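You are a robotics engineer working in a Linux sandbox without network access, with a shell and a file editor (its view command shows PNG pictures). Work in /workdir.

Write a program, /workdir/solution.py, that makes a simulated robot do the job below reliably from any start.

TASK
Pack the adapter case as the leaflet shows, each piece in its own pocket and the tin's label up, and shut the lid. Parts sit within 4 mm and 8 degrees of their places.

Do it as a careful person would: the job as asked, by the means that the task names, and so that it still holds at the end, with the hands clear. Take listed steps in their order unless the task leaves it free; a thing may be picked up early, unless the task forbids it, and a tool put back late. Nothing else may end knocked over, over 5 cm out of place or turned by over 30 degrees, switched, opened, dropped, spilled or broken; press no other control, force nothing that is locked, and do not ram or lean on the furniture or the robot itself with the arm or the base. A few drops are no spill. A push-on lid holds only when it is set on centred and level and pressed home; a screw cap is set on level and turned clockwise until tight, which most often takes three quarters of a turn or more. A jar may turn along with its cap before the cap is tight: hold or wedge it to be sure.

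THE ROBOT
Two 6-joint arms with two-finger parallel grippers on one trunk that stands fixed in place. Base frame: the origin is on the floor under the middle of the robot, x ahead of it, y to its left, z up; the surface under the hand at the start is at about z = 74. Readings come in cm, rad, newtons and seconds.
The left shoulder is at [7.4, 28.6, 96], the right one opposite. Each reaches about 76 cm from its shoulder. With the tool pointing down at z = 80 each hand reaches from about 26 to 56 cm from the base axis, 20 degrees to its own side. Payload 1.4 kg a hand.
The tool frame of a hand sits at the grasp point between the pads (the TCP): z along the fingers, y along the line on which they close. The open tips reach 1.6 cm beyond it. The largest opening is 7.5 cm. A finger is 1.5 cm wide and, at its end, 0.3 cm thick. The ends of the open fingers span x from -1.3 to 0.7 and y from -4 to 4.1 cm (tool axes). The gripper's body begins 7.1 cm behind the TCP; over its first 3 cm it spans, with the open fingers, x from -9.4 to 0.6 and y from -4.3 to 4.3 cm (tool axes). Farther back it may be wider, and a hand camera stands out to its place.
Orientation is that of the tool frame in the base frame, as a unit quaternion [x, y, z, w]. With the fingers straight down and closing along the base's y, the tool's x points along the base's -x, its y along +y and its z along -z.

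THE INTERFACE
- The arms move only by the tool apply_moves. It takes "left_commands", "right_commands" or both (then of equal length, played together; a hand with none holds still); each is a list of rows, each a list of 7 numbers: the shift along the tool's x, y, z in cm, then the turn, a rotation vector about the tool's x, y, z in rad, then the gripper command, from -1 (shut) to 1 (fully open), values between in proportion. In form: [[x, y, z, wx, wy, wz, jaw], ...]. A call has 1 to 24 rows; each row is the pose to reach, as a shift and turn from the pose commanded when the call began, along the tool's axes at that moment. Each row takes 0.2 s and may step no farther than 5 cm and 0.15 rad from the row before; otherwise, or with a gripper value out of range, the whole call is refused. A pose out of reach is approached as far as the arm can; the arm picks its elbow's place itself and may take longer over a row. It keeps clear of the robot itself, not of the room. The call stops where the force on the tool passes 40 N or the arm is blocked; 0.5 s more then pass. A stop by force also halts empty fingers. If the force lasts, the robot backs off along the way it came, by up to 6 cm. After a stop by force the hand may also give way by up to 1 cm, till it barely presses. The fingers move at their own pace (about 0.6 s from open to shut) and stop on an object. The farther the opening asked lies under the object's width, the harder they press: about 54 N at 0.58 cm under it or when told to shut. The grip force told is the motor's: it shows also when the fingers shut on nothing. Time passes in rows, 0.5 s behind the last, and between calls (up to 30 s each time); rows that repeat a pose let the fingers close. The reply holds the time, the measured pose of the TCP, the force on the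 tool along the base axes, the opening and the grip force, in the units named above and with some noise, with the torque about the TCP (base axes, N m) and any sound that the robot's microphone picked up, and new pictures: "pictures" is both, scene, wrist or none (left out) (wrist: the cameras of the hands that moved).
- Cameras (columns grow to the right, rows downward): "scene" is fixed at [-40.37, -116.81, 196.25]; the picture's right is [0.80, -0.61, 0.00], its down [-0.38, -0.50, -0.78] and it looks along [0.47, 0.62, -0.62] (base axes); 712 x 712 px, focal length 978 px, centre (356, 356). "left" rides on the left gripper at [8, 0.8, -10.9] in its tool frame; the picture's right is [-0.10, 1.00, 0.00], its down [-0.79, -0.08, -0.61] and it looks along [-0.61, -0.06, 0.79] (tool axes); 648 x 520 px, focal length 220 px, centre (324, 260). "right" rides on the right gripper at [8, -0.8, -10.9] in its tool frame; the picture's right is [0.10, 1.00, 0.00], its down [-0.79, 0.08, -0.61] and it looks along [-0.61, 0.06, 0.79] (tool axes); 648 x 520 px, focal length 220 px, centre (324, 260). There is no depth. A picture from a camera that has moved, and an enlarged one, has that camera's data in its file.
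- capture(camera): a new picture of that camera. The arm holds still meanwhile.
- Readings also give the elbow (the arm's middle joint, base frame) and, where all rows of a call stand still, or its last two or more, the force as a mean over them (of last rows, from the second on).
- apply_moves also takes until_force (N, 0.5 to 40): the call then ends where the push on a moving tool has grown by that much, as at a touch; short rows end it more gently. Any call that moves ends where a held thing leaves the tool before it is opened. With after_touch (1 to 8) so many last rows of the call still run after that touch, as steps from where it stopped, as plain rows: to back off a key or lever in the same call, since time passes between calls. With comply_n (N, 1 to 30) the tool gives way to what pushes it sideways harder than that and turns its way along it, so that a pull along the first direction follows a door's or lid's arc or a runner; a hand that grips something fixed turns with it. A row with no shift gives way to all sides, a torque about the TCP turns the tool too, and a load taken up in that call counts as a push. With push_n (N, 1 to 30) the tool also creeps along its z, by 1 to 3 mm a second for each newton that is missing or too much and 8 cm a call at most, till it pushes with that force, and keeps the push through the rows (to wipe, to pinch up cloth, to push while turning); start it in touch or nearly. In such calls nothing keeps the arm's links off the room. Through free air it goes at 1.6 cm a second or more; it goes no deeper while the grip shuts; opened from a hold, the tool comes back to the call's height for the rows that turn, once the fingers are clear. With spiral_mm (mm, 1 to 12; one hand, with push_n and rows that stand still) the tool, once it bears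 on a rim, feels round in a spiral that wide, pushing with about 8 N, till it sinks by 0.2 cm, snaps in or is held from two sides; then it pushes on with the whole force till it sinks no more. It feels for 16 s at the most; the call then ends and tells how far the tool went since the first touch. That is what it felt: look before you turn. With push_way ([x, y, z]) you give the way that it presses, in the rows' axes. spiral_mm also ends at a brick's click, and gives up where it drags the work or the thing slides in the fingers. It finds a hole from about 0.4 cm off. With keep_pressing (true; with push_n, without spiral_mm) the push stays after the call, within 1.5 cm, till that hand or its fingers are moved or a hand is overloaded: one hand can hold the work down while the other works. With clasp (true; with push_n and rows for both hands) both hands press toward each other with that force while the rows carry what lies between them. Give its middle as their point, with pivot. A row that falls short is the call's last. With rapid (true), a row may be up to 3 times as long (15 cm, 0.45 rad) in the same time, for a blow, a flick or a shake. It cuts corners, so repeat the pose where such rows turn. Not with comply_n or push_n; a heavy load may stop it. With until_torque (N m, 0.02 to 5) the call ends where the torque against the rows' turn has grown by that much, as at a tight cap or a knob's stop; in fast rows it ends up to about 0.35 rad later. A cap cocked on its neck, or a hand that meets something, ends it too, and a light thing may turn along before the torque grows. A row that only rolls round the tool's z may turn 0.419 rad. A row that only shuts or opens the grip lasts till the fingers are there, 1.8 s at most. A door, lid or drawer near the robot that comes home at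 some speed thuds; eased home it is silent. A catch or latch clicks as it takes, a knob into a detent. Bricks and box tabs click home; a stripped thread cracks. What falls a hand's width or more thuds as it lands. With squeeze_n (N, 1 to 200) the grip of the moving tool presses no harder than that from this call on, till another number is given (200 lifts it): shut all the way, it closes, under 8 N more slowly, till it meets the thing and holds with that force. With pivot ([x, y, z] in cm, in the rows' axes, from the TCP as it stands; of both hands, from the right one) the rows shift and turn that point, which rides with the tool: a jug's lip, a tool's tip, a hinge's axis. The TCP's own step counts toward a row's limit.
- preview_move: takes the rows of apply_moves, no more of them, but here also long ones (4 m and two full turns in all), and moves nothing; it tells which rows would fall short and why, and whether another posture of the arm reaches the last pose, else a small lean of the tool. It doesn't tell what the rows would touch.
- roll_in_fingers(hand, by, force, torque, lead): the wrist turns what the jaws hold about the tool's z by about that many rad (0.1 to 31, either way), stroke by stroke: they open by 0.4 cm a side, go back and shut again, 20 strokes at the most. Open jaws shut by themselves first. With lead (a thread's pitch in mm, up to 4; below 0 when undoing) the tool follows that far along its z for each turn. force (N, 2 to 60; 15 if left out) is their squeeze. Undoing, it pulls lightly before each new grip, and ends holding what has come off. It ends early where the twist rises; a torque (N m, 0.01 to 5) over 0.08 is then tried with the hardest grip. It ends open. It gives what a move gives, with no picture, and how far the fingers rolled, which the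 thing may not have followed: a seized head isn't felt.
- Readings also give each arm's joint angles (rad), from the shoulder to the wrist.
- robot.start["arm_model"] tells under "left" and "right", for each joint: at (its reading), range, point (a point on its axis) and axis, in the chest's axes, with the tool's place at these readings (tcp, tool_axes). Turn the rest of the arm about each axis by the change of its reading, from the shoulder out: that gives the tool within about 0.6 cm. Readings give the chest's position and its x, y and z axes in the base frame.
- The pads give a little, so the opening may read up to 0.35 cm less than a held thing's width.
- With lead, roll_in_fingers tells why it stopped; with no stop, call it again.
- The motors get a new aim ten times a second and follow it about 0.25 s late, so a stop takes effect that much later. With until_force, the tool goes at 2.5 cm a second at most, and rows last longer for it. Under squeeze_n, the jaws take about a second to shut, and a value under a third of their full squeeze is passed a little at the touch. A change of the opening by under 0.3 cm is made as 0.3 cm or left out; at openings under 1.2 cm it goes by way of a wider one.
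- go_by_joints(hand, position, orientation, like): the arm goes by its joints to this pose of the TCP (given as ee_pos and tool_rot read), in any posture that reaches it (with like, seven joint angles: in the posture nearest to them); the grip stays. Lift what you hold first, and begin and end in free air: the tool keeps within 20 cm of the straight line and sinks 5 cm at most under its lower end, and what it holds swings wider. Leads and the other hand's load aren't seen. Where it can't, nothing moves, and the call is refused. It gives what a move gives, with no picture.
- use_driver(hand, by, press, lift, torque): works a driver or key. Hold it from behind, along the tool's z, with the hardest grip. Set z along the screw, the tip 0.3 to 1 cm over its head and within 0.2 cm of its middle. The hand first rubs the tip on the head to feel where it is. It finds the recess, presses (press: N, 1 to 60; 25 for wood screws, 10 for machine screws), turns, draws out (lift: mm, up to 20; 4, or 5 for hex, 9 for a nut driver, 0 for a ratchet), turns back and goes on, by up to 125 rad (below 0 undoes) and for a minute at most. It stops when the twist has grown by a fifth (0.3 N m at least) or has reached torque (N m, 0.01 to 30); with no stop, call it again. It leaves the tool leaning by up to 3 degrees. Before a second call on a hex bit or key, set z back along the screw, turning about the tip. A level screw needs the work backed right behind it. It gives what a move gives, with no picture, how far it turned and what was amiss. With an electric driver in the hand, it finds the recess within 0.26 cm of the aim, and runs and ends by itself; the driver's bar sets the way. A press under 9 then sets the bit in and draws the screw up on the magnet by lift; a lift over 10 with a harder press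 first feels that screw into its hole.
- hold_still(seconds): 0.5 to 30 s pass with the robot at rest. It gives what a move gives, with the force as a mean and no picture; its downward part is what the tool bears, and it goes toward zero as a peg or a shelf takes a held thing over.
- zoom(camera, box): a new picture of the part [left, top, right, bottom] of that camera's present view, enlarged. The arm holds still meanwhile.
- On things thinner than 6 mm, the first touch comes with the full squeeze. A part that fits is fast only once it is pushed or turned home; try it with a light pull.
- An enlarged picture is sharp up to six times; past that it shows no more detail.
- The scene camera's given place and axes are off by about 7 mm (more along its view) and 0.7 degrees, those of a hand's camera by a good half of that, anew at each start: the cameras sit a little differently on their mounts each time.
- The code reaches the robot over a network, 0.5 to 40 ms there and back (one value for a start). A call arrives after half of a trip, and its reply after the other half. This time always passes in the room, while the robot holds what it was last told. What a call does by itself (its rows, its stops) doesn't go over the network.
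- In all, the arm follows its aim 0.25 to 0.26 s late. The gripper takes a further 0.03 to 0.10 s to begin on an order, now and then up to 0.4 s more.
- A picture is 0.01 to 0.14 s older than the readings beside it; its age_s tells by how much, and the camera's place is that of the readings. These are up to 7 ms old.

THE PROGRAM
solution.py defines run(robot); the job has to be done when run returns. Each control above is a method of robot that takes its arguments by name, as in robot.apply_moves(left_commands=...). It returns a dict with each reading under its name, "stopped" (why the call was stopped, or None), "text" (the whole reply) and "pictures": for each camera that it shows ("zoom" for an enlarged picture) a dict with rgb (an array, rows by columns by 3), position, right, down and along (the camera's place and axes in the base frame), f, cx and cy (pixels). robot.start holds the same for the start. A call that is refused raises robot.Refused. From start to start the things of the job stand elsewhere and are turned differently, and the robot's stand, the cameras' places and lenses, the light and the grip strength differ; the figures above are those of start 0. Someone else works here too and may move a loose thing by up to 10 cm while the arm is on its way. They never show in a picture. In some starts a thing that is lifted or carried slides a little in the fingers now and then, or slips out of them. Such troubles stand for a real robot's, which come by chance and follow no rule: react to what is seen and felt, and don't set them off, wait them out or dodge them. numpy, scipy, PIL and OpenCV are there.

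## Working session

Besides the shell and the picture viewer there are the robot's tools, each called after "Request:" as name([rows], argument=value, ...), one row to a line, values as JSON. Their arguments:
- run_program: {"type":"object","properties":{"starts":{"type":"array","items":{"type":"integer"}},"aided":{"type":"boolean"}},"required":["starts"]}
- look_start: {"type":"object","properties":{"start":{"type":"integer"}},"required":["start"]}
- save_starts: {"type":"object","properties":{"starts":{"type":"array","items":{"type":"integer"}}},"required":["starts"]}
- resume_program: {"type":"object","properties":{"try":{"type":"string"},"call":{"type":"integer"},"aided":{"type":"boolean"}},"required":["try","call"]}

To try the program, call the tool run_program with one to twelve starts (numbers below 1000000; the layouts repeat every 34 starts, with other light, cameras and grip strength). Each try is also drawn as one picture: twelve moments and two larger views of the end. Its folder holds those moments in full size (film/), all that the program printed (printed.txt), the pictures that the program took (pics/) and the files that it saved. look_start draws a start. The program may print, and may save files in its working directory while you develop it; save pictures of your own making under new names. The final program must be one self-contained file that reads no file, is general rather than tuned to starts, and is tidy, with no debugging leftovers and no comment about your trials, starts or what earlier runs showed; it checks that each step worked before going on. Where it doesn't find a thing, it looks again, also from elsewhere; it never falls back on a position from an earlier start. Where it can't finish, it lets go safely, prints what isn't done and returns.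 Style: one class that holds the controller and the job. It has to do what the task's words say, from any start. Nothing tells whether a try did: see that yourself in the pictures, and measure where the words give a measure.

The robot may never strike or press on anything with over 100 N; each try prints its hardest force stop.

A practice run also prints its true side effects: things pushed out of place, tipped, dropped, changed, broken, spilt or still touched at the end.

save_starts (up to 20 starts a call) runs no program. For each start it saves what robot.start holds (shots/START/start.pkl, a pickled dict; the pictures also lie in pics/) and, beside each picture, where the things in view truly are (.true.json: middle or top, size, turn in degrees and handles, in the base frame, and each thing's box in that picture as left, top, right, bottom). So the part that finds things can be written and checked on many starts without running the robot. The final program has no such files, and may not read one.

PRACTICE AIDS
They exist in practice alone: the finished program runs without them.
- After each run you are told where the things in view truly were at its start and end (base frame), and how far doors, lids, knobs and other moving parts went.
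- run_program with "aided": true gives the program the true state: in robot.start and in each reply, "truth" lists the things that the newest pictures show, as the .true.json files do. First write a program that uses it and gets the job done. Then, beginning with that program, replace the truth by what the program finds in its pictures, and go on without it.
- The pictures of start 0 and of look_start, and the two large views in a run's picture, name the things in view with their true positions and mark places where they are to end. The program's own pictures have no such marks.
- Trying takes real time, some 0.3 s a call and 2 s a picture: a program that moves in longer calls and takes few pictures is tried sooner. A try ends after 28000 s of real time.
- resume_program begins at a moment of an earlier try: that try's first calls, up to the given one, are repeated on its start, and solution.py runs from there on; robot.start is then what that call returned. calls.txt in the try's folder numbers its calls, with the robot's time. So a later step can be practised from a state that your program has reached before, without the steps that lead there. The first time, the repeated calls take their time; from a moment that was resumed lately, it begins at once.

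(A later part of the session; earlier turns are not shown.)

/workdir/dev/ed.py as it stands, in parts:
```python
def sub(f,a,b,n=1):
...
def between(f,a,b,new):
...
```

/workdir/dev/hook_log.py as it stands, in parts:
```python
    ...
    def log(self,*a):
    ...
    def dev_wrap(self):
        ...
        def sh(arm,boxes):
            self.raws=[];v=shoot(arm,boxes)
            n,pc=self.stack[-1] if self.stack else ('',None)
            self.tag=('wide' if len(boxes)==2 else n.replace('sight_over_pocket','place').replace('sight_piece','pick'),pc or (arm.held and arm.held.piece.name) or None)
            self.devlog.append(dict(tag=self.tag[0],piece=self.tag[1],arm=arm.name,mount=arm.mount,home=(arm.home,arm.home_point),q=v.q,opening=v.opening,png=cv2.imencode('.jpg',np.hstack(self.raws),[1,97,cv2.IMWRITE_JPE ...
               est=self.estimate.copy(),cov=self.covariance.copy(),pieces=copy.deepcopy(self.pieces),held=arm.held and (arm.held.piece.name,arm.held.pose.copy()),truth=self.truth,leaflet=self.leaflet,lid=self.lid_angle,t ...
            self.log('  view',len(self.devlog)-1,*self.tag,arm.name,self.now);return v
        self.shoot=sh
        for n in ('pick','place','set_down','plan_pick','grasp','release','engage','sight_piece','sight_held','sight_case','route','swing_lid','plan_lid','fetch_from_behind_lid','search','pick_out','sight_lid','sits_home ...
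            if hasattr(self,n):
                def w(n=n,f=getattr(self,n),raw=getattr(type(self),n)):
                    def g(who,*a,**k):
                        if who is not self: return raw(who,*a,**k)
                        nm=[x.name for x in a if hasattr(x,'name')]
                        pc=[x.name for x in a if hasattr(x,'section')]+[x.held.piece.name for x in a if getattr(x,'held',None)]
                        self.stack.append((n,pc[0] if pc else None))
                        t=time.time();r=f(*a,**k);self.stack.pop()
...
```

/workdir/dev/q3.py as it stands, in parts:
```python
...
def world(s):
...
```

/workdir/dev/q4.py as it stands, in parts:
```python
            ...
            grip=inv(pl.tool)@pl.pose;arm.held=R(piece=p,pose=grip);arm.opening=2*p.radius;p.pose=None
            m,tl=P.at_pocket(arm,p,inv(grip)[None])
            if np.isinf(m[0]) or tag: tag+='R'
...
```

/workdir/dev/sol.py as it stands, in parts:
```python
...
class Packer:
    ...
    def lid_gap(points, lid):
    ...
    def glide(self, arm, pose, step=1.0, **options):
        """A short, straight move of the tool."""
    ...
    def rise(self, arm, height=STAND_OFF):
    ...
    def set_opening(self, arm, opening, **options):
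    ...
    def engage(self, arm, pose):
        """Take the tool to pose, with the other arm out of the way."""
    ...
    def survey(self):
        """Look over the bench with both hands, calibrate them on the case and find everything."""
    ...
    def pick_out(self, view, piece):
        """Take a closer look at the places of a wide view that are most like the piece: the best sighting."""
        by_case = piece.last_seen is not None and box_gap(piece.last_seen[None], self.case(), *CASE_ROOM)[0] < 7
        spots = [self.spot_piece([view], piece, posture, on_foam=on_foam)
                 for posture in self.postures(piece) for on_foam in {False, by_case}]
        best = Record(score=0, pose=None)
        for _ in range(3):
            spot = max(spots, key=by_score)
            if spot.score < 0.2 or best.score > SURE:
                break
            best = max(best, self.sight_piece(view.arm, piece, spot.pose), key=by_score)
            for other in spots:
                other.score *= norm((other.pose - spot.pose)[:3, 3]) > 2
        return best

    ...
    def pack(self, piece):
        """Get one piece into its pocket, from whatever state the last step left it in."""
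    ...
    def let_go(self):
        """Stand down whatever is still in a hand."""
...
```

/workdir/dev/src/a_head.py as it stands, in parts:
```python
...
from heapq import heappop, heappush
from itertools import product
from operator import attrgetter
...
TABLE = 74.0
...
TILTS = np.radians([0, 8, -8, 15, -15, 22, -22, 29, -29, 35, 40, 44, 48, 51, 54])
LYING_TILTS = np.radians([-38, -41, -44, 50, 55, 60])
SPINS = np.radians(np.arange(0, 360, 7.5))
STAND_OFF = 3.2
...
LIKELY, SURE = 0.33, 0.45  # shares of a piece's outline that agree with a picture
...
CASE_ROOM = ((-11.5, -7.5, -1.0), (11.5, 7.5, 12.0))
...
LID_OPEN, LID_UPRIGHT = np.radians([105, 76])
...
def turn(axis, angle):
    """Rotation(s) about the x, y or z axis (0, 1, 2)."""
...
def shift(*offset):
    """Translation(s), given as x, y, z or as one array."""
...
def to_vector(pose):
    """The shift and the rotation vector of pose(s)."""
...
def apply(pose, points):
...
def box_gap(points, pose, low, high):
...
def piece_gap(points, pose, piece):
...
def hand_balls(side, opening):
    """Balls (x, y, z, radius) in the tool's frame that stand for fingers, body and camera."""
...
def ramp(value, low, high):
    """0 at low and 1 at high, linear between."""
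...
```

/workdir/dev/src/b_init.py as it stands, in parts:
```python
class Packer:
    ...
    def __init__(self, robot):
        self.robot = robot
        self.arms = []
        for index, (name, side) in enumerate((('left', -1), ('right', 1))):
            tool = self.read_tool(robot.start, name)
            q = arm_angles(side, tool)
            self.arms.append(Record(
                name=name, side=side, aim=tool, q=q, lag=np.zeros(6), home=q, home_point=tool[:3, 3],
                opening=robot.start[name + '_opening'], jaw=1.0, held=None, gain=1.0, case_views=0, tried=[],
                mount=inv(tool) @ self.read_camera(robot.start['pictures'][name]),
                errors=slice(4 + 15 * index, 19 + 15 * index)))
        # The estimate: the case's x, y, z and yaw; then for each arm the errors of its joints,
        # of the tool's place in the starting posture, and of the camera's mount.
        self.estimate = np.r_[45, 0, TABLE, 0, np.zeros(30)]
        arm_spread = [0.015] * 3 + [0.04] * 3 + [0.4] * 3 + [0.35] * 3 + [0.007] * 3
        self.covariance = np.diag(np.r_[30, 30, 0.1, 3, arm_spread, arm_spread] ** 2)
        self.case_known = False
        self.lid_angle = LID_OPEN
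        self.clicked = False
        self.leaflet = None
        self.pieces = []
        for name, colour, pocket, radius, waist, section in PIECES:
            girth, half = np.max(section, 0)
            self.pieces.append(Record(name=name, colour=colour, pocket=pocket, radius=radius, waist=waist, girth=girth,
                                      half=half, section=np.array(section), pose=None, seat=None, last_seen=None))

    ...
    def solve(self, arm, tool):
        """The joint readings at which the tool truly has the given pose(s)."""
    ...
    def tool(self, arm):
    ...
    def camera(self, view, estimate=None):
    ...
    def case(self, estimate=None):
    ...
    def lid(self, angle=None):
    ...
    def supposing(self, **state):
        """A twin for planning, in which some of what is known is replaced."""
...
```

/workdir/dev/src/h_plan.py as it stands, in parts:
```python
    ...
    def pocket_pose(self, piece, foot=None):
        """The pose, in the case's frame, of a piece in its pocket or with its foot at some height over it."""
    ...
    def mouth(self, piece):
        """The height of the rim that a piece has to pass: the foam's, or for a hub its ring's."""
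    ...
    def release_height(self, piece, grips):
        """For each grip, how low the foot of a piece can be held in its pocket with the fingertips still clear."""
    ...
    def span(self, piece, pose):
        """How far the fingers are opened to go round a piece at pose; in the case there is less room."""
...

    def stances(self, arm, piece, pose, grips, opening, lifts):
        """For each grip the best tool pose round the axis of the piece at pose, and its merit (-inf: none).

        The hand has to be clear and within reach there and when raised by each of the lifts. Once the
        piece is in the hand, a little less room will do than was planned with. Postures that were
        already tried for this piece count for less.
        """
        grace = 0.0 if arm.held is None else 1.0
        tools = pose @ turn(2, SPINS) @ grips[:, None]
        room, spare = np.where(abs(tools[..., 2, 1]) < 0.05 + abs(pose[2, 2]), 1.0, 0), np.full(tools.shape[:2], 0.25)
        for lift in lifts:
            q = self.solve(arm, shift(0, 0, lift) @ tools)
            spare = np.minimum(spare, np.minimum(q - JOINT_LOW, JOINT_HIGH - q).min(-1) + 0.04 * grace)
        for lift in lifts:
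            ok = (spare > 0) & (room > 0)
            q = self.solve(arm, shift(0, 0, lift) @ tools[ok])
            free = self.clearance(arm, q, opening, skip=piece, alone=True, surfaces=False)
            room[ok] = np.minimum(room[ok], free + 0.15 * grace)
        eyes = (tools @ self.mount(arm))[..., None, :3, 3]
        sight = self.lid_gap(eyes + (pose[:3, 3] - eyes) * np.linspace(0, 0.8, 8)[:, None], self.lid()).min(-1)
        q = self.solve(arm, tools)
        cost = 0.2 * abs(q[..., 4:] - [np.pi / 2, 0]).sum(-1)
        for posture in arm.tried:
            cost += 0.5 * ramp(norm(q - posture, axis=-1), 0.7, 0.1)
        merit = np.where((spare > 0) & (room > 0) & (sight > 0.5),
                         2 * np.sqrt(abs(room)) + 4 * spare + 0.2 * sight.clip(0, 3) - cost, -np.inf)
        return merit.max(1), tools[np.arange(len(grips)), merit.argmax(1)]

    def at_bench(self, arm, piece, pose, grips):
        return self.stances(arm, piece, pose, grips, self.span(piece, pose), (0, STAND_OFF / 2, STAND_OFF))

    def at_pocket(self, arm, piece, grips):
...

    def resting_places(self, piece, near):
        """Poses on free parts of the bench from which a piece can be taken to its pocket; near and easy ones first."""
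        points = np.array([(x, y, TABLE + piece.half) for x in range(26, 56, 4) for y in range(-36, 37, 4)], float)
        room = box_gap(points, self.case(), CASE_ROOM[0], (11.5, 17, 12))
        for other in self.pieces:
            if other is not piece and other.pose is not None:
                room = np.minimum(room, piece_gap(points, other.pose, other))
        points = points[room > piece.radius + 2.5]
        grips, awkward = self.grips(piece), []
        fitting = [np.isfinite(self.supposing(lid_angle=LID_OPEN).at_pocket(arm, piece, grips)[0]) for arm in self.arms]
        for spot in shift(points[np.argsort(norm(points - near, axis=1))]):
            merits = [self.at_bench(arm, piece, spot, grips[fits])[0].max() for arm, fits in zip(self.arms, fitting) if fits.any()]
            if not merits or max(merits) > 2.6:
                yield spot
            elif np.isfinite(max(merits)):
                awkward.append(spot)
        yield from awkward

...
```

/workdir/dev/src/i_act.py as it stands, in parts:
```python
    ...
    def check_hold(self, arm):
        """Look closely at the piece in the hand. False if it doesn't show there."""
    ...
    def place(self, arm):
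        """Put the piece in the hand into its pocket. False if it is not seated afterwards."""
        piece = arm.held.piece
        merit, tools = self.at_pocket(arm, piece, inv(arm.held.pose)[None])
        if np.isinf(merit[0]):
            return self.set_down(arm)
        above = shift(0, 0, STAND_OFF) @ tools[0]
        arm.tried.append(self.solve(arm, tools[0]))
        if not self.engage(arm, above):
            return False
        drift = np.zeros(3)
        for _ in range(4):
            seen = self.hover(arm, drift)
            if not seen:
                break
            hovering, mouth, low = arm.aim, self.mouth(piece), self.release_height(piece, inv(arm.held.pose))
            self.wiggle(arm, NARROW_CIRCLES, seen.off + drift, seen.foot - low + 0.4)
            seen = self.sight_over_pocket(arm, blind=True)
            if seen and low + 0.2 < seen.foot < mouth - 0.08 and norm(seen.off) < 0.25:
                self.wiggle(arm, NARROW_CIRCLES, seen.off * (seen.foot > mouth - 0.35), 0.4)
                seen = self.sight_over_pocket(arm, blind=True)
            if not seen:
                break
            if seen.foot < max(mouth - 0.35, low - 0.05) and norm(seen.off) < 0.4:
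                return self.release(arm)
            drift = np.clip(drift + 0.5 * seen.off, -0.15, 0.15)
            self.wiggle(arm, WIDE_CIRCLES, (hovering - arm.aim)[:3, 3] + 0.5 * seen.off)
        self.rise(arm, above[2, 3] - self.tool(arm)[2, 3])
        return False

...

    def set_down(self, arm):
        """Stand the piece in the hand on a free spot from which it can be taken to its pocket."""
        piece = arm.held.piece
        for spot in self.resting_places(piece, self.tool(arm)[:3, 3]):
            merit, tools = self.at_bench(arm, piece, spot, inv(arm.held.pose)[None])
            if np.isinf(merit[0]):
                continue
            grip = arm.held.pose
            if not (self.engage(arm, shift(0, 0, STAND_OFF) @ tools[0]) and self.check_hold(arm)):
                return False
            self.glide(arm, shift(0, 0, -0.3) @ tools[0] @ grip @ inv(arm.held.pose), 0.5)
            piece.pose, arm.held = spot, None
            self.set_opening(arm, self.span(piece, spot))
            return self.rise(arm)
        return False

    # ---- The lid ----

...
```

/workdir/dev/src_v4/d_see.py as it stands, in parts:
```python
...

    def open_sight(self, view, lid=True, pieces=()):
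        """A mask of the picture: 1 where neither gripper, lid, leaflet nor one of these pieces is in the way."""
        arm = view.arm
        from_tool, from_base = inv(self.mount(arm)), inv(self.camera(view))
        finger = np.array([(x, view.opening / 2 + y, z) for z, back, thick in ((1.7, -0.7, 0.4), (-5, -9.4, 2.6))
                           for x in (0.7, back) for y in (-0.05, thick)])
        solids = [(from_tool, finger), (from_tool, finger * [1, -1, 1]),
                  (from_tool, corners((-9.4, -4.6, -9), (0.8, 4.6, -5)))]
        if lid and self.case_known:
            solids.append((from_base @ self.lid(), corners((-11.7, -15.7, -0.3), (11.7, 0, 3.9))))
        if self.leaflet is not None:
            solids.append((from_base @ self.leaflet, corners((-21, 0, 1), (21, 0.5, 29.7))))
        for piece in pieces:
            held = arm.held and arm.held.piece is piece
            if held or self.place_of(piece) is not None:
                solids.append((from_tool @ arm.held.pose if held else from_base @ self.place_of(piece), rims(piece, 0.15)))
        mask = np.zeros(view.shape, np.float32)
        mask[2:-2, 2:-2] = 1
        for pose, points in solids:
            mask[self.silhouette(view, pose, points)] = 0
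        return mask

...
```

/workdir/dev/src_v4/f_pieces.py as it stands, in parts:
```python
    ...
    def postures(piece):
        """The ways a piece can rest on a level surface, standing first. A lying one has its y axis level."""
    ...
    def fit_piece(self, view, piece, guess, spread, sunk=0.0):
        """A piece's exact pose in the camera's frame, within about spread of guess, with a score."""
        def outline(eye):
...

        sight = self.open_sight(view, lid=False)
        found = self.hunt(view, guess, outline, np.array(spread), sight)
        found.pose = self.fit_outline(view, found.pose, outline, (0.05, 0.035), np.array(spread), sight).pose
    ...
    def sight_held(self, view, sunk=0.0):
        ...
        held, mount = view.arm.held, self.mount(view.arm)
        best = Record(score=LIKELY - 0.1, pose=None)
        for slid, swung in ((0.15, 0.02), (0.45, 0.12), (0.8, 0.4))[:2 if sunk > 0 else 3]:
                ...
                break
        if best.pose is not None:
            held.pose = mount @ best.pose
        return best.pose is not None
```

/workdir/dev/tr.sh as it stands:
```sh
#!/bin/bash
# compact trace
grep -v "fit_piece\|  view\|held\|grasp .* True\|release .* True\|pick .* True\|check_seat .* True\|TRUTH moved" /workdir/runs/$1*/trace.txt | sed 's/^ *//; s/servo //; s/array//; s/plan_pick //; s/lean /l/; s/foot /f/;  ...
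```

```bash
cd /workdir/dev; cat lg.py; python lg.py 025_start50 53,54,55,56
```

```text
from off import *
import sys,copy
def openrun(run):
    run=glob.glob(f'../runs/{run}*')[0] if '/' not in run else run
    s=int(run.split('start')[1]);L=pickle.load(open(run+'/log.pkl','rb'));return s,L
def restore(s,d):
    P=Packer(R(start=pickle.load(open(f'../shots/{s%34}/start.pkl','rb'))));P.log=lambda *a:None
    arm=P.arms[d['arm']=='right'];arm.mount=d['mount'];arm.home,arm.home_point=d['home'];arm.q=d['q'];arm.opening=d['opening'];arm.gain=d['gain']
    P.estimate=d['est'].copy();P.covariance=d['cov'].copy();P.leaflet=d['leaflet'];P.lid_angle=d['lid'];P.case_known=d['known'];arm.case_views=3*d['known']
    old=hasattr(d['pieces'][0],'bore')
    for p,o in zip(P.pieces,d['pieces']): p.pose,p.seat=[None if x is None else x@shift(0,0,p.half*old) for x in (o.pose,o.seat)]
    by={p.name:p for p in P.pieces}
    if d['held']: arm.held=R(piece=by[d['held'][0]],pose=d['held'][1]@shift(0,0,by[d['held'][0]].half*old))
    raw=cv2.imdecode(d['png'],1);v=P.develop(arm,np.split(raw,raw.shape[1]//648,1),d['f'],d['centre']);v.raw=raw
    return P,v,by.get(d['piece'])
def draw(P,v,im,pose,outline,col=(0,0,255)):
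    for e in outline(inv(pose)[:3,3]):
        for u in P.project(v,pose,e.points):
            if abs(u).max()<5000: cv2.circle(im,tuple(np.round(u).astype(int)),2,col,-1)
def show(items,cols=4,size=(432,347),out='m0.png',over=True):
    ims=[];lab=[]
    for run,ks in items:
        s,L=openrun(run)
        for k in ks:
            d=L[k];P,v,p=restore(s,d);im=v.raw[...,::-1].copy();fb=inv(P.camera(v))
            if over:
                if P.case_known: draw(P,v,im,fb@P.case(),P.case_outline,(255,0,255))
                for q in P.pieces:
                    pose=inv(P.mount(v.arm))@v.arm.held.pose if v.arm.held and v.arm.held.piece is q else None if P.place_of(q) is None else fb@P.place_of(q)
                    if pose is not None and (q is p or p is None): draw(P,v,im,pose,lambda e:P.piece_outline(q,e))
            ims.append(im);lab.append(f"{s}:{k} {d['tag']} {d['piece']}")
    mont(ims,cols,out,size,lab)
if __name__=='__main__':
    a=sys.argv[1:];kw={}
    if a[0]=='-n': kw['over']=False;a=a[1:]
    if a[0]=='-w': kw.update(cols=2,size=(864,347));a=a[1:]
    if a[0]=='-b': kw.update(cols=3,size=(600,481));a=a[1:]
    show([(r,eval('np.r_['+k+']')) for r,k in zip(a[::2],a[1::2])],**kw)
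```

View /workdir/dev/m0.png

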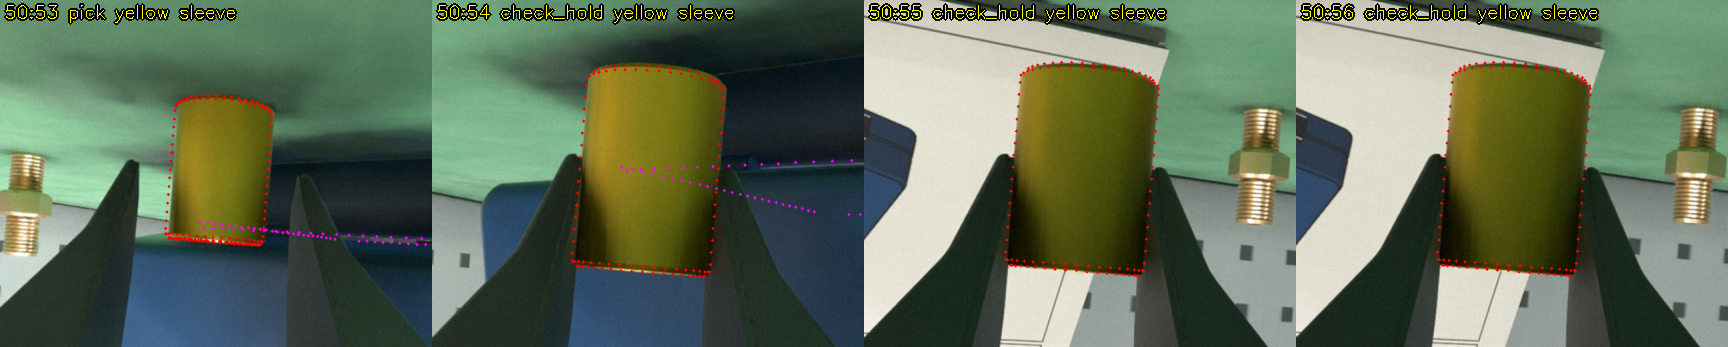

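```bash
cd /workdir/dev; grep -B12 "sight_piece \['right', 'small ring'\] ('0.21'" ../runs/025_start48/trace.txt | grep "view\|plan"; grep -B5 "check_hold \['right'\] False" ../runs/025_start41/trace.txt | grep view; grep -n "first adapter" ../runs/025_start50/trace.txt | grep view | awk '{print $3}' | tr '\n' ' '; dev=.; ./tr.sh 025_start50 | grep -A32 "first adapter.*tilt 51" | tail -29 | cut -c1-70 | paste - - 
```

```text
   plan_pick ['small ring'] ('right', 'tilt 40', array([41.6, 19.5, 76.5])) 0.2s
  view 27 pick small ring right 198.8
  view 28 pick small ring right 204.4
  view 118 check_hold second adapter right 675.1
  view 135 check_hold second adapter right 762.6
89 91 93 94 95 96 97 98 99 100 101 102 103 104 105 106 107 108 109 110 111 112 113 114 115 116 117 [0.16 0.04] f5.01 l1.0 sc 0.43	[-0.24 0.04] f2.81 l0.7 sc 0.43
[ 0.14 -0.06] f2.98 l0.6 sc 0.41	[-0.27 0.14] f2.80 l0.1 sc 0.41
[-0.14 0.04] f2.76 l0.2 sc 0.45	[ 1.01 -0.49] f2.14 l1.6 sc 0.51
[-0.25 0.15] f2.91 l0.5 sc 0.45	[ 0.36 -0.27] f1.73 l5.2 sc 0.53
[-0.99 0.47] f2.91 l8.3 sc 0.45	[0.09 0.11] f3.13 l0.3 sc 0.46
[-0.07 0.07] f2.93 l0.5 sc 0.45	sight_case [] False 0.6s
[ 0.36 -0.21] f1.32 l2.2 sc 0.47	[-0.3 0.21] f2.87 l0.3 sc 0.48
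[-0.14 0.15] f2.85 l0.4 sc 0.48	sight_case [] False 0.6s
[ 0.37 -0.2 ] f1.34 l1.9 sc 0.47	place ['left'] False 177.0s
find_case_again ['left'] True 7.8s	[-0.52 -0.14] f4.39 l0.4 sc 0.39
[-0.17 0.22] f2.82 l0.6 sc 0.44	[0.02 0.04] f2.82 l0.3 sc 0.40
sight_case [] False 0.5s	[ 0.09 -0.09] f0.89 l0.4 sc 0.46
seat first adapter [-0.02 0.04 -0.04] case l0.5 sc 0.39	place ['left'] True 46.0s
['second adapter'] ('left', 'tilt 15', ([30.1, 17.8, 78.6])) 0.4s	[ 0.18 -0.24] f5.01 l0.8 sc 0.53
[-0.04 0.29] f2.71 l0.4 sc 0.53	
```

```bash
cd /workdir/dev; python lg.py 025_start48 27,28 025_start41 117,118 025_start50 98,99,103,104,108,111,112,116
```

```text
(no output)
```

View /workdir/dev/m0.png

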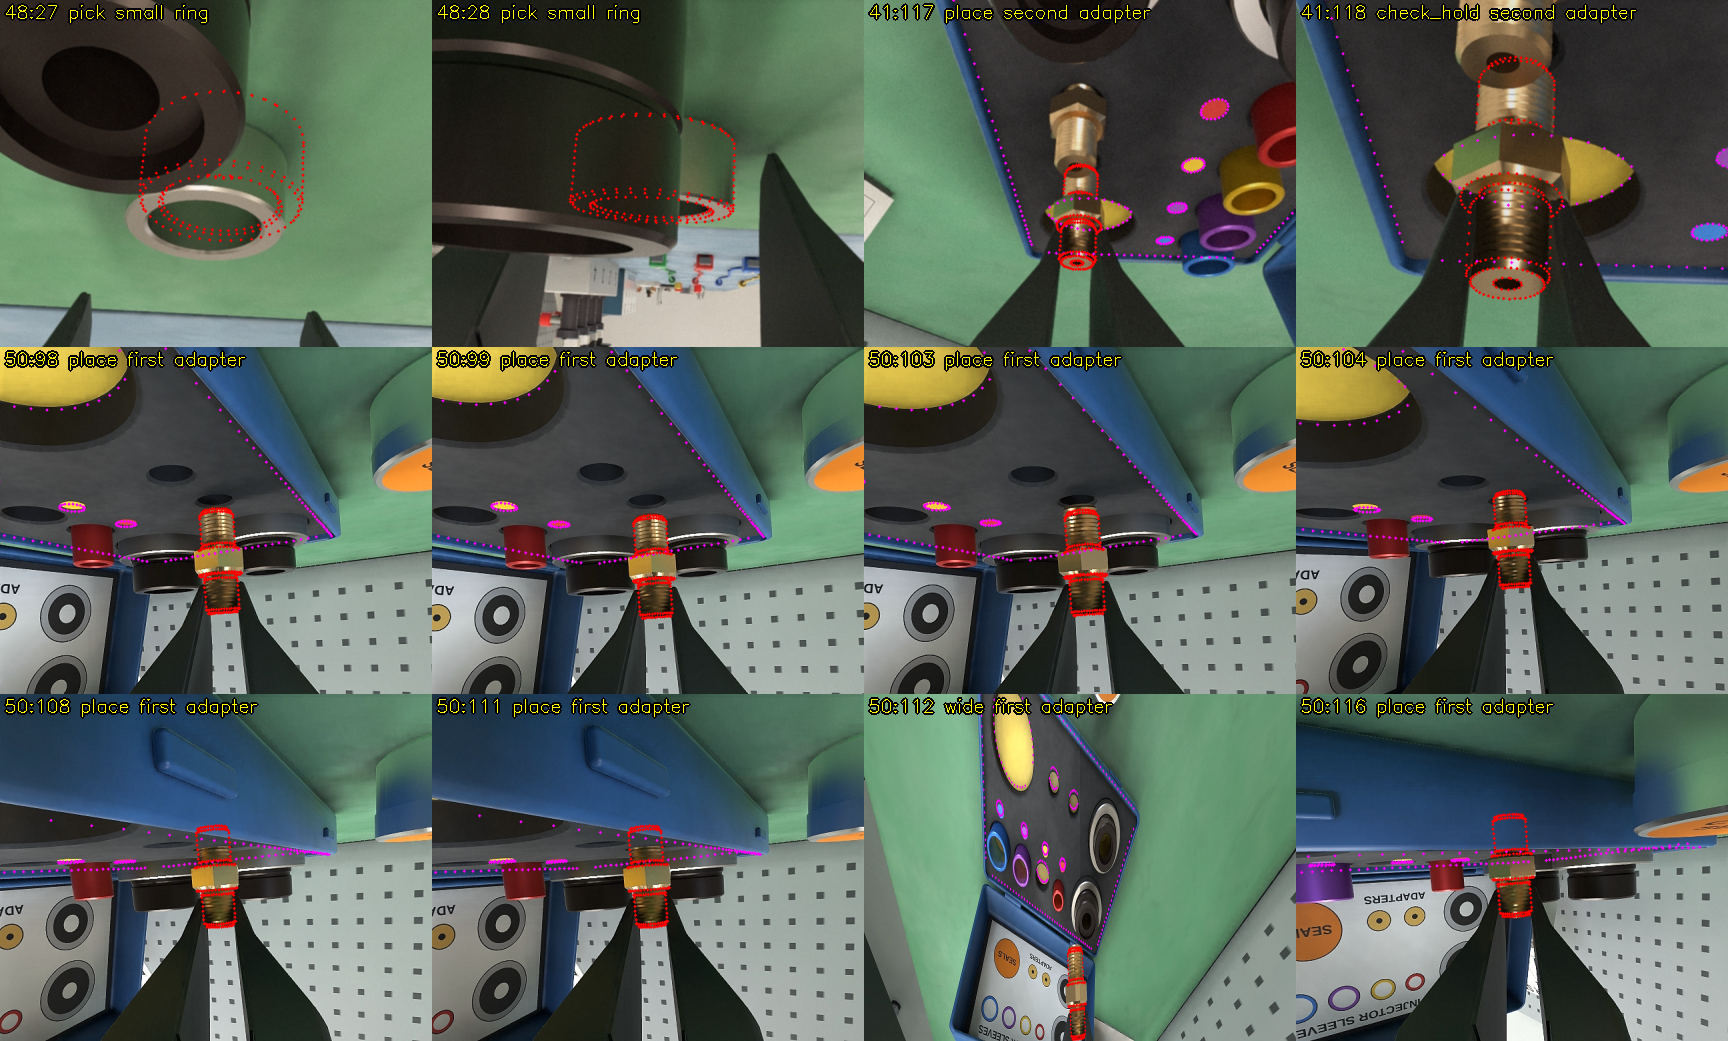

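```bash
cd /workdir; for f in "021_start2 114" "021_start2 191" "023_start91 22" "023_start99 524"; do set -- $f; sed -n "$(($2-3)),+9p" runs/$1/trace.txt | grep -v fit_piece | cut -c1-110; echo; done;  grep -A16 "view 117 " runs/025_start41/trace.txt | cut -c1-100
```

```text
  view 32 pick large hub left 175.1
   !! 178.8 apply_moves stopped in row 5 (left hand): the held thing left the tool; the commanded pose is now 
   grasp ['left', 'large hub'] (False, 3.45) 4.2s
   pick ['large hub'] False 20.2s
  view 33 wide large hub left 182.9
   sight_case [] False 0.4s
  view 34 pick_out large hub left 182.9

     held [-0.02 -0.03  1.76] -0.0 op 3.45
   grasp ['left', 'small hub'] True 6.2s
   pick ['small hub'] True 20.3s
   !! 270.3 apply_moves stopped in row 5 (left hand): the held thing left the tool; the commanded pose is now 
   engage ['left'] False 3.5s
   place ['left'] False 3.6s
  view 51 wide small hub left 273.8
  view 52 pick_out small hub left 273.8

     held [ 0.06 -0.02  1.39] -0.2 op 5.9
   pick ['large ring'] True 42.8s
   !! 74.3 apply_moves stopped in row 5 (left hand): the held thing left the tool; the commanded pose is now t
   engage ['left'] False 3.8s
   place ['left'] False 3.8s
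  view 11 wide large ring left 78.2
  view 12 pick large ring left 78.2

   grasp ['left', 'tin'] True 2.3s
   !! 560.7 apply_moves stopped in row 5 (left hand): the held thing left the tool; the commanded pose is now 
   pick ['tin'] False 22.2s
  view 104 wide tin left 567.1
  view 105 pick tin left 567.1
   pick_out ['tin'] ('0.60', array([31.2, 22.9, 75. ]), '1.00') 1.6s

  view 117 place second adapter right 675.1
   fit_piece ['second adapter'] 0.32 0.4s
   fit_piece ['second adapter'] 0.32 0.3s
   fit_piece ['second adapter'] 0.33 0.2s
   sight_held [] False 0.9s
  view 118 check_hold second adapter right 675.1
   fit_piece ['second adapter'] 0.29 0.4s
   fit_piece ['second adapter'] 0.22 0.3s
   fit_piece ['second adapter'] 0.21 0.3s
   sight_held [] False 1.0s
   check_hold ['right'] False 5.4s
   sight_over_pocket ['right'] None 7.4s
   place ['right'] False 80.3s
  view 119 wide second adapter right 682.9
   find_case_again ['right'] True 7.4s
  view 120 place second adapter right 687.3
   fit_piece ['second adapter'] 0.46 0.3s
```

```bash
cd /workdir/dev; python - <<'E'
from ed import *
sub('d_see.py',"def open_sight(self, view, lid=True, pieces=()):","def open_sight(self, view, lid=True, leaflet=True, pieces=()):")
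sub('d_see.py',"        if self.leaflet is not None:\n            solids.append","        if leaflet and self.leaflet is not None:\n            solids.append")
sub('f_pieces.py',"""        sight = self.open_sight(view, lid=False)
        found = self.hunt""","""        sight = self.open_sight(view, lid=False, leaflet=False)
        found = self.hunt""")
between('f_pieces.py',"        best = Record(score=LIKELY - 0.1, pose=None)","        if best.pose is not None:\n            held.pose",'''        best = Record(score=0, pose=None)
        for slid, swung, least in ((0.15, 0.02, 0.27), (0.45, 0.12, 0.36), (0.8, 0.4, 0.38))[:2 if sunk > 0 else 3]:
            fit = self.fit_piece(view, held.piece, inv(mount) @ held.pose, (slid, 0.05, slid, 0.004, swung, 1e-4), sunk)
            if fit.score > max(best.score + 0.1, least):
                best = fit
            if best.score > SURE:
                break
''')
sub('i_act.py',"and norm(seen.off) < 0.4:\n                return self.release","and norm(seen.off) < 0.2 + 0.6 * (mouth - seen.foot):\n                return self.release")
sub('a_head.py',"LYING_TILTS = np.radians([-38, -41, -44, 50, 55, 60])","LYING_TILTS = np.radians([-39, -42, -46, -52, -60, -75, -90, -105, 54, 57, 60, 64, 75, 90, 105, 120, 130])\nSTANDING_TILTS = np.radians([-30, 52])")
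sub('b_init.py',"""                                      half=half, section=np.array(section), pose=None, seat=None, last_seen=None))""",
"""                                      half=half, section=np.array(section), safe_lean=0.5 * np.arctan2(radius, half),
                                      pose=None, seat=None, last_seen=None))""")
sub('h_plan.py',"""        sight = self.lid_gap(eyes + (pose[:3, 3] - eyes) * np.linspace(0, 0.8, 8)[:, None], self.lid()).min(-1)
        q = self.solve(arm, tools)
        cost = 0.2 * abs(q[..., 4:] - [np.pi / 2, 0]).sum(-1)
""","""        rays = eyes + (pose[:3, 3] - eyes) * np.linspace(0, 0.8, 8)[:, None]
        sight = self.lid_gap(rays, self.lid()).min(-1)
        q = self.solve(arm, tools)
        cost = 0.2 * abs(q[..., 4:] - [np.pi / 2, 0]).sum(-1)
        for other in self.pieces:
            if other is not piece and other.pose is not None and norm((other.pose - pose)[:3, 3]) < 18:
                cost += 2 * ramp(piece_gap(rays, other.pose, other).min(-1), 0.8, -0.2)
""")
sub('h_plan.py',"""Postures that were
        already tried for this piece count for less.""","""Postures count for less
        if they were already tried for this piece, or if another one hides it from the camera.""")
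between('h_plan.py',"    def resting_places",None,'''    def free_spots(self, piece, near):
        """Poses of a piece standing on free parts of the bench, the nearest first."""
        points = np.array([(x, y, TABLE + piece.half) for x in range(26, 56, 4) for y in range(-36, 37, 4)], float)
        room = box_gap(points, self.case(), CASE_ROOM[0], (11.5, 17, 12))
        for other in self.pieces:
            if other is not piece and other.pose is not None:
                room = np.minimum(room, piece_gap(points, other.pose, other))
        points = points[room > piece.radius + 2.5]
        return shift(points[np.argsort(norm(points - near, axis=1))])

    def resting_places(self, piece, near):
        """The free spots from which a piece can be taken to its pocket; near and easy ones first."""
        grips, awkward = self.grips(piece), []
        fitting = [np.isfinite(self.supposing(lid_angle=LID_OPEN).at_pocket(arm, piece, grips)[0]) for arm in self.arms]
        for spot in self.free_spots(piece, near):
            merits = [self.at_bench(arm, piece, spot, grips[fits])[0].max() for arm, fits in zip(self.arms, fitting) if fits.any()]
            if not merits or max(merits) > 2.6:
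                yield spot
            elif np.isfinite(max(merits)):
                awkward.append(spot)
        yield from awkward

    def plan_pick(self, piece, direct=True):
        """The arm and tool pose to take a piece with, bound for its pocket or else for a better place."""
        if piece.pose[2, 2] < 0.5:
            return self.plan_righting(piece, piece.pose)
        grips = self.grips(piece)
        merit, tools = map(np.array, zip(*(self.at_bench(arm, piece, piece.pose, grips) for arm in self.arms)))
        merit -= 1.2 * abs(TILTS)
        if np.isinf(merit).all():
            return None
        total = merit + [self.at_pocket(arm, piece, grips)[0] if direct else [-np.inf] for arm in self.arms]
        if total.max() < merit.max():
            for spot in islice(self.resting_places(piece, piece.pose[:3, 3]), 20):
                detour = merit + [self.at_bench(arm, piece, spot, grips)[0] - 3 for arm in self.arms]
                if np.isfinite(detour).any():
                    total = max(total, detour, key=np.max)
                    break
        index, grip = np.unravel_index((merit if np.isinf(total).all() else total).argmax(), total.shape)
        return Record(arm=self.arms[index], pose=piece.pose, tool=tools[index, grip], merit=merit[index, grip])

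    def plan_righting(self, piece, lying):
        """The best grip on a lying piece. Its merit is above 0 only if the piece can be stood up with it."""
        lean = abs(LYING_TILTS - LYING_TILTS.clip(*STANDING_TILTS))
        cost = np.where(lean > piece.safe_lean, 5, lean / piece.safe_lean - 1)
        best = None
        for arm, pose in product(self.arms, [lying] + [lying @ turn(1, np.pi)] * (piece.colour != 'dark')):
            merit, tools = self.at_bench(arm, piece, pose, self.grips(piece, lying=True))
            grip = (merit - cost).argmax()
            if merit[grip] - cost[grip] > (best.merit if best else -np.inf):
                best = Record(arm=arm, pose=pose, tool=tools[grip], merit=merit[grip] - cost[grip])
        return best

    def plan_rest(self, arm):
        """The tool pose at which to put down the piece in the hand, and the pose that the piece then takes.

        It is stood up, if need be with a lean that it rocks back from; else laid where it can be stood up next.
        """
        piece, grip, near = arm.held.piece, inv(arm.held.pose), self.tool(arm)[:3, 3]
        leans = np.r_[piece.safe_lean * np.array([0, -0.5, 0.5, -1, 1]), -np.pi / 2, np.pi / 2]
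        heights = piece.half * (np.cos(leans) - 1) + abs(np.sin(leans)) * min(piece.girth, piece.radius + 0.25)
        grips = shift(np.outer(heights, [0, 0, 1])) @ turn(1, leans) @ grip
        hand = hand_balls(arm.side, arm.opening)
        if (apply(grips[:5], hand[:, :3])[..., 2] + piece.half > hand[:, 3] + 0.3).all(1).any():
            for spot in chain(self.resting_places(piece, near), self.free_spots(piece, near)):
                merit, tools = self.at_bench(arm, piece, spot, grips[:5])
                if np.isfinite(merit).any():
                    return Record(tool=tools[(merit - abs(leans[:5]) / piece.safe_lean).argmax()], pose=spot)
        best = Record(merit=-np.inf, tool=None)
        for spot in self.free_spots(piece, near):
            merit, tools = self.at_bench(arm, piece, spot, grips[5:])
            pose = tools[merit.argmax()] @ arm.held.pose
            onward = np.isfinite(merit).any() and self.plan_righting(piece, pose)
            if onward and onward.merit > best.merit:
                best = Record(merit=onward.merit, tool=tools[merit.argmax()], pose=pose)
            if best.merit > 2.3:
                break
        return best
''')
sub('a_head.py',"from itertools import product","from itertools import chain, islice, product")
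between('i_act.py',"    def set_down","    # ---- The lid",'''    def set_down(self, arm):
        """Put the piece in the hand down on a free spot, to be gripped anew."""
        piece, grip, plan = arm.held.piece, arm.held.pose, self.plan_rest(arm)
        if plan.tool is None or not (self.engage(arm, shift(0, 0, STAND_OFF) @ plan.tool) and self.check_hold(arm)):
            return False
        if norm(to_vector(inv(grip) @ arm.held.pose) * [1, 1, 1, 8, 8, 0]) > 0.7:
            return False
        self.glide(arm, shift(0, 0, -0.3) @ plan.tool @ grip @ inv(arm.held.pose), 0.5)
        piece.pose, arm.held = plan.pose, None
        self.set_opening(arm, self.span(piece, plan.pose))
        return self.rise(arm)

''')
E
sed -i "s/'drag_case','plan_drag'/'drag_case','plan_drag','plan_rest'/; s/^\( *\)elif n=='plan_drag'/\1elif n=='plan_rest': s=r.tool is not None and ('tilt %.0f'%np.degrees(np.arccos(-r.tool[2,2])),r.pose[:3,3].round(1),'up %.2f'%(r.tool@a[0].held.pose)[2,2])\n&/" hook_log.py
./build.sh; cat > u1.py <<'E'
from q3 import *
# lying pieces: simulate the plans
rng=np.random.default_rng(int(sys.argv[1]))
for k in range(int(sys.argv[2])):
    s=rng.integers(34);P=world(s);i=rng.integers(2,10);p=P.pieces[i]
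    if p.pose is None: continue
    for q in P.pieces[:i]: q.pose=None;q.seat=P.pocket_pose(q)
    p.pose=shift(*(p.pose[:2,3]+rng.normal(size=2)*1.5),74)@P.postures(p)[1+rng.integers(8)];o=[];t=time.time();at=p.pose[:2,3].round()
    for n in range(5):
        pl=P.plan_pick(p)
        if not pl: o.append('NOPLAN');break
        arm=pl.arm;arm.q=P.solve(arm,shift(0,0,3.2)@pl.tool);arm.held=R(piece=p,pose=inv(pl.tool)@pl.pose);arm.opening=2*p.radius;p.pose=None
        o.append('%s%.0f/%.0f(%.1f)'%(arm.name[0],np.degrees(np.arccos(-pl.tool[2,2])),np.degrees(np.arctan2(-arm.held.pose[0,2],-arm.held.pose[2,2])),pl.merit))
        if np.isfinite(P.at_pocket(arm,p,inv(arm.held.pose)[None])[0][0]): o.append('IN');break
        r=P.plan_rest(arm)
        if r.tool is None: o.append('NOREST');break
        o.append('lean%.0f'%np.degrees(np.arccos(np.clip((r.tool@arm.held.pose)[2,2],-1,1))));p.pose=r.pose;arm.held=None
    print(s,p.name,at,' '.join(o),'%.0fs'%(time.time()-t),flush=True)
E
(python u1.py 1 18 > a.txt 2>&1 & python u1.py 2 18 > b.txt 2>&1; wait); cat a.txt b.txt
```

```text
1638 ../solution.py
16 purple sleeve [ 44. -33.] r48/-42(3.7) lean10 r15/15(3.3) IN 1s
32 small hub [42. 21.] r40/130(-1.5) lean90 l30/60(4.0) IN 0s
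8 yellow sleeve [34.  4.] l48/-42(3.8) lean9 l8/-8(3.4) IN 1s
25 first adapter [ 40. -27.] r30/60(2.6) IN 0s
4 red sleeve [ 29. -21.] r44/-46(3.0) lean16 l22/22(3.1) IN 1s
13 second adapter [ 42. -25.] r0/90(-1.4) lean90 r0/90(-1.4) lean90 r0/90(-1.4) lean90 r0/90(-1.4) lean90 r0/90(-1.4) lean90 1s
2 red sleeve [ 32. -25.] r0/90(-1.6) lean90 r44/-46(1.9) lean16 r15/15(3.3) IN 1s
32 large hub [35. 29.] l33/57(4.0) IN 0s
24 small hub [61. 39.] l40/130(-1.7) lean90 l26/64(3.4) IN 1s
21 yellow sleeve [ 36. -33.] r26/64(3.8) lean18 r44/44(2.6) IN 1s
14 large hub [42. 10.] l26/64(3.8) lean12 r22/22(3.1) IN 1s
2 yellow sleeve [56. -9.] l48/-42(3.7) lean9 r22/22(3.0) IN 1s
27 red sleeve [33. -4.] NOPLAN 0s
17 second adapter [ 34. -17.] r30/60(2.7) IN 0s
2 blue sleeve [ 33. -35.] r30/60(3.8) lean11 r8/-8(3.4) IN 1s
27 red sleeve [36. -5.] r15/105(-1.5) lean90 r48/-42(2.4) lean8 l29/29(3.0) IN 1s
22 first adapter [ 37. -20.] r30/60(1.6) IN 0s
9 second adapter [ 30. -28.] r30/60(2.9) IN 0s
28 red sleeve [ 33. -26.] r44/-46(1.0) lean16 r0/0(3.5) IN 1s
3 red sleeve [24.  8.] l44/-46(3.3) lean16 r22/22(3.1) IN 1s
29 large hub [42. 19.] l15/75(2.1) lean23 l29/29(3.0) IN 1s
19 red sleeve [ 46. -44.] r48/-42(3.3) lean8 r0/0(3.6) IN 1s
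32 yellow sleeve [ 39. -11.] r26/64(3.7) lean18 l22/22(3.0) IN 1s
23 yellow sleeve [53. -4.] r30/120(-1.6) lean90 r48/-42(3.8) lean9 r15/15(3.3) IN 1s
19 purple sleeve [ 32. -25.] r26/64(3.9) lean10 r0/0(3.6) IN 1s
10 second adapter [ 42. -33.] r0/90(-1.5) lean90 r0/90(-1.4) lean90 r0/90(-1.4) lean90 r0/90(-1.4) lean90 r0/90(-1.4) lean90 1s
23 large hub [30. 23.] l36/54(3.6) IN 0s
30 purple sleeve [ 34. -21.] l48/-42(3.9) lean10 l29/29(3.0) IN 1s
15 yellow sleeve [33. -8.] r48/-42(3.7) lean9 l0/0(3.5) IN 1s
29 small hub [54. 25.] l0/90(-1.6) lean90 l26/64(3.4) lean11 l35/35(2.8) IN 2s
2 first adapter [ 42. -25.] r30/60(2.6) IN 0s
11 first adapter [ 27. -29.] r30/60(2.6) lean9 r0/0(3.5) IN 1s
17 large hub [30. 31.] l15/75(2.9) lean23 l0/0(3.6) IN 1s
30 red sleeve [24.  2.] r44/-46(3.1) lean16 l8/-8(3.3) IN 1s
26 purple sleeve [ 32. -23.] r48/-42(3.0) lean10 r22/22(3.0) IN 1s
6 second adapter [ 33. -11.] r0/90(-1.4) lean90 l30/60(2.6) IN 0s
```

```bash
cd /workdir/dev; python - <<'E'
from ed import *
sub('h_plan.py',"def stances(self, arm, piece, pose, grips, opening, lifts):","def stances(self, arm, piece, pose, grips, opening, lifts, grace=False):")
sub('h_plan.py',"        grace = 0.0 if arm.held is None else 1.0\n","")
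sub('h_plan.py',"""Once the
        piece is in the hand, a little less room will do than was planned with.""","""With grace,
        for a grip that is already taken, a little less room will do.""")
between('h_plan.py',"    def at_bench","    def free_spots",'''    def at_bench(self, arm, piece, pose, grips, grace=False):
        return self.stances(arm, piece, pose, grips, self.span(piece, pose), (0, STAND_OFF / 2, STAND_OFF), grace)

    def at_pocket(self, arm, piece, grips, grace=False):
        """Stances at a piece's pocket. Grips so flat that the camera couldn't see the foam don't count."""
        lowered = shift(np.outer(self.release_height(piece, grips) - self.mouth(piece), [0, 0, 1])) @ grips
        pose = self.case() @ self.pocket_pose(piece, self.mouth(piece))
        merit, tools = self.stances(arm, piece, pose, lowered, 2 * piece.radius + 0.5, (0, STAND_OFF / 2, STAND_OFF), grace)
        return np.where(-grips[:, 2, 2] > np.cos(TILTS.max() + 0.035), merit, -np.inf), tools

''')
sub('h_plan.py',"self.at_bench(arm, piece, spot, grips[:5])","self.at_bench(arm, piece, spot, grips[:5], grace=True)")
sub('h_plan.py',"self.at_bench(arm, piece, spot, grips[5:])","self.at_bench(arm, piece, spot, grips[5:], grace=True)")
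sub('i_act.py',"self.at_pocket(arm, piece, inv(arm.held.pose)[None])","self.at_pocket(arm, piece, inv(arm.held.pose)[None], grace=True)")
sub('a_head.py',"[-39, -42, -46, -52, -60, -75, -90, -105, 54, 57,","[-40, -43, -46, -52, -60, -75, -90, -105, 57,")
sub('a_head.py',"np.radians([-30, 52])","np.radians([-32, 53])")
E
sed -i 's/P.at_pocket(arm,p,inv(arm.held.pose)\[None\])/P.at_pocket(arm,p,inv(arm.held.pose)[None],True)/' u1.py; sed -i 's/P.at_pocket(arm,p,inv(grip)\[None\])/P.at_pocket(arm,p,inv(grip)[None],True)/' q4.py
./build.sh; (python u1.py 1 18 > a.txt 2>&1 & python u1.py 2 18 > b.txt 2>&1; wait); cat a.txt b.txt | grep "adapter\|NO\|lean90"
cat > hook_drop.py <<'E'

    def do_job(self):
        self.survey()
        by={p.name:p for p in self.pieces};place=type(self).place;todo={'small hub':'bench','red sleeve':'bench','first adapter':'bench','blue sleeve':'foam'}
        def dropping(who,arm):
            p=arm.held.piece;how=todo.pop(p.name,None)
            if not how: return place(who,arm)
            if how=='foam':
                m,t=self.at_pocket(arm,p,inv(arm.held.pose)[None],True);self.engage(arm,shift(self.case()[:3,:2]@[-4,-4]+[0,0,4.5])@t[0])
            else: self.rise(arm,1.5)
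            self.glide(arm,self.tool(arm)@turn(0,0.35 if how=='foam' else 0.85 if 'hub' in p.name else 0.6))
            p.last_seen,arm.held=self.tool(arm)[:3,3],None
            self.set_opening(arm,7.5);self.log('DROPPED',p.name);return False
        type(self).place=dropping
        for n in ('red sleeve','first adapter','small ring','small hub','blue sleeve'):
            if not self.pack(by[n]): self.let_go()
        return False
E
./build.sh hook_log.py hook_drop.py
```

```text
1639 ../solution.py
32 small hub [42. 21.] r40/130(-1.5) lean90 l30/60(4.0) lean11 l15/15(3.3) IN 1s
25 first adapter [ 40. -27.] r30/60(2.7) lean0 r22/22(3.1) IN 1s
13 second adapter [ 42. -25.] r50/-40(2.6) IN 0s
2 red sleeve [ 32. -25.] r0/90(-1.6) lean90 r47/-43(3.4) lean8 r15/15(3.3) IN 1s
24 small hub [61. 39.] l40/130(-1.7) lean90 l26/64(3.4) lean11 l40/40(2.7) IN 1s
27 red sleeve [33. -4.] NOPLAN 0s
17 second adapter [ 34. -17.] r30/60(2.8) lean0 r0/0(3.6) IN 1s
27 red sleeve [36. -5.] r15/105(-1.5) lean90 r50/-40(2.6) lean16 l29/29(3.0) IN 1s
22 first adapter [ 37. -20.] r30/60(1.7) lean0 r22/22(3.1) IN 1s
9 second adapter [ 30. -28.] r30/60(3.0) lean0 r22/22(3.0) IN 1s
23 yellow sleeve [53. -4.] r30/120(-1.6) lean90 r47/-43(4.0) lean9 r15/15(3.3) IN 1s
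10 second adapter [ 42. -33.] r50/-40(2.6) lean0 r22/22(3.1) IN 1s
23 large hub [30. 23.] l0/90(-3.4) lean90 l15/75(3.4) lean23 l0/0(3.6) IN 1s
29 small hub [54. 25.] l0/90(-1.6) lean90 l26/64(3.4) lean11 l35/35(2.8) IN 2s
2 first adapter [ 42. -25.] r30/60(2.7) lean0 r8/8(3.4) IN 1s
11 first adapter [ 27. -29.] r30/60(2.7) lean9 r0/0(3.5) IN 1s
6 second adapter [ 33. -11.] r0/90(-1.4) lean90 l30/60(2.7) lean0 l29/29(3.0) IN 1s
1734 ../solution.py
```

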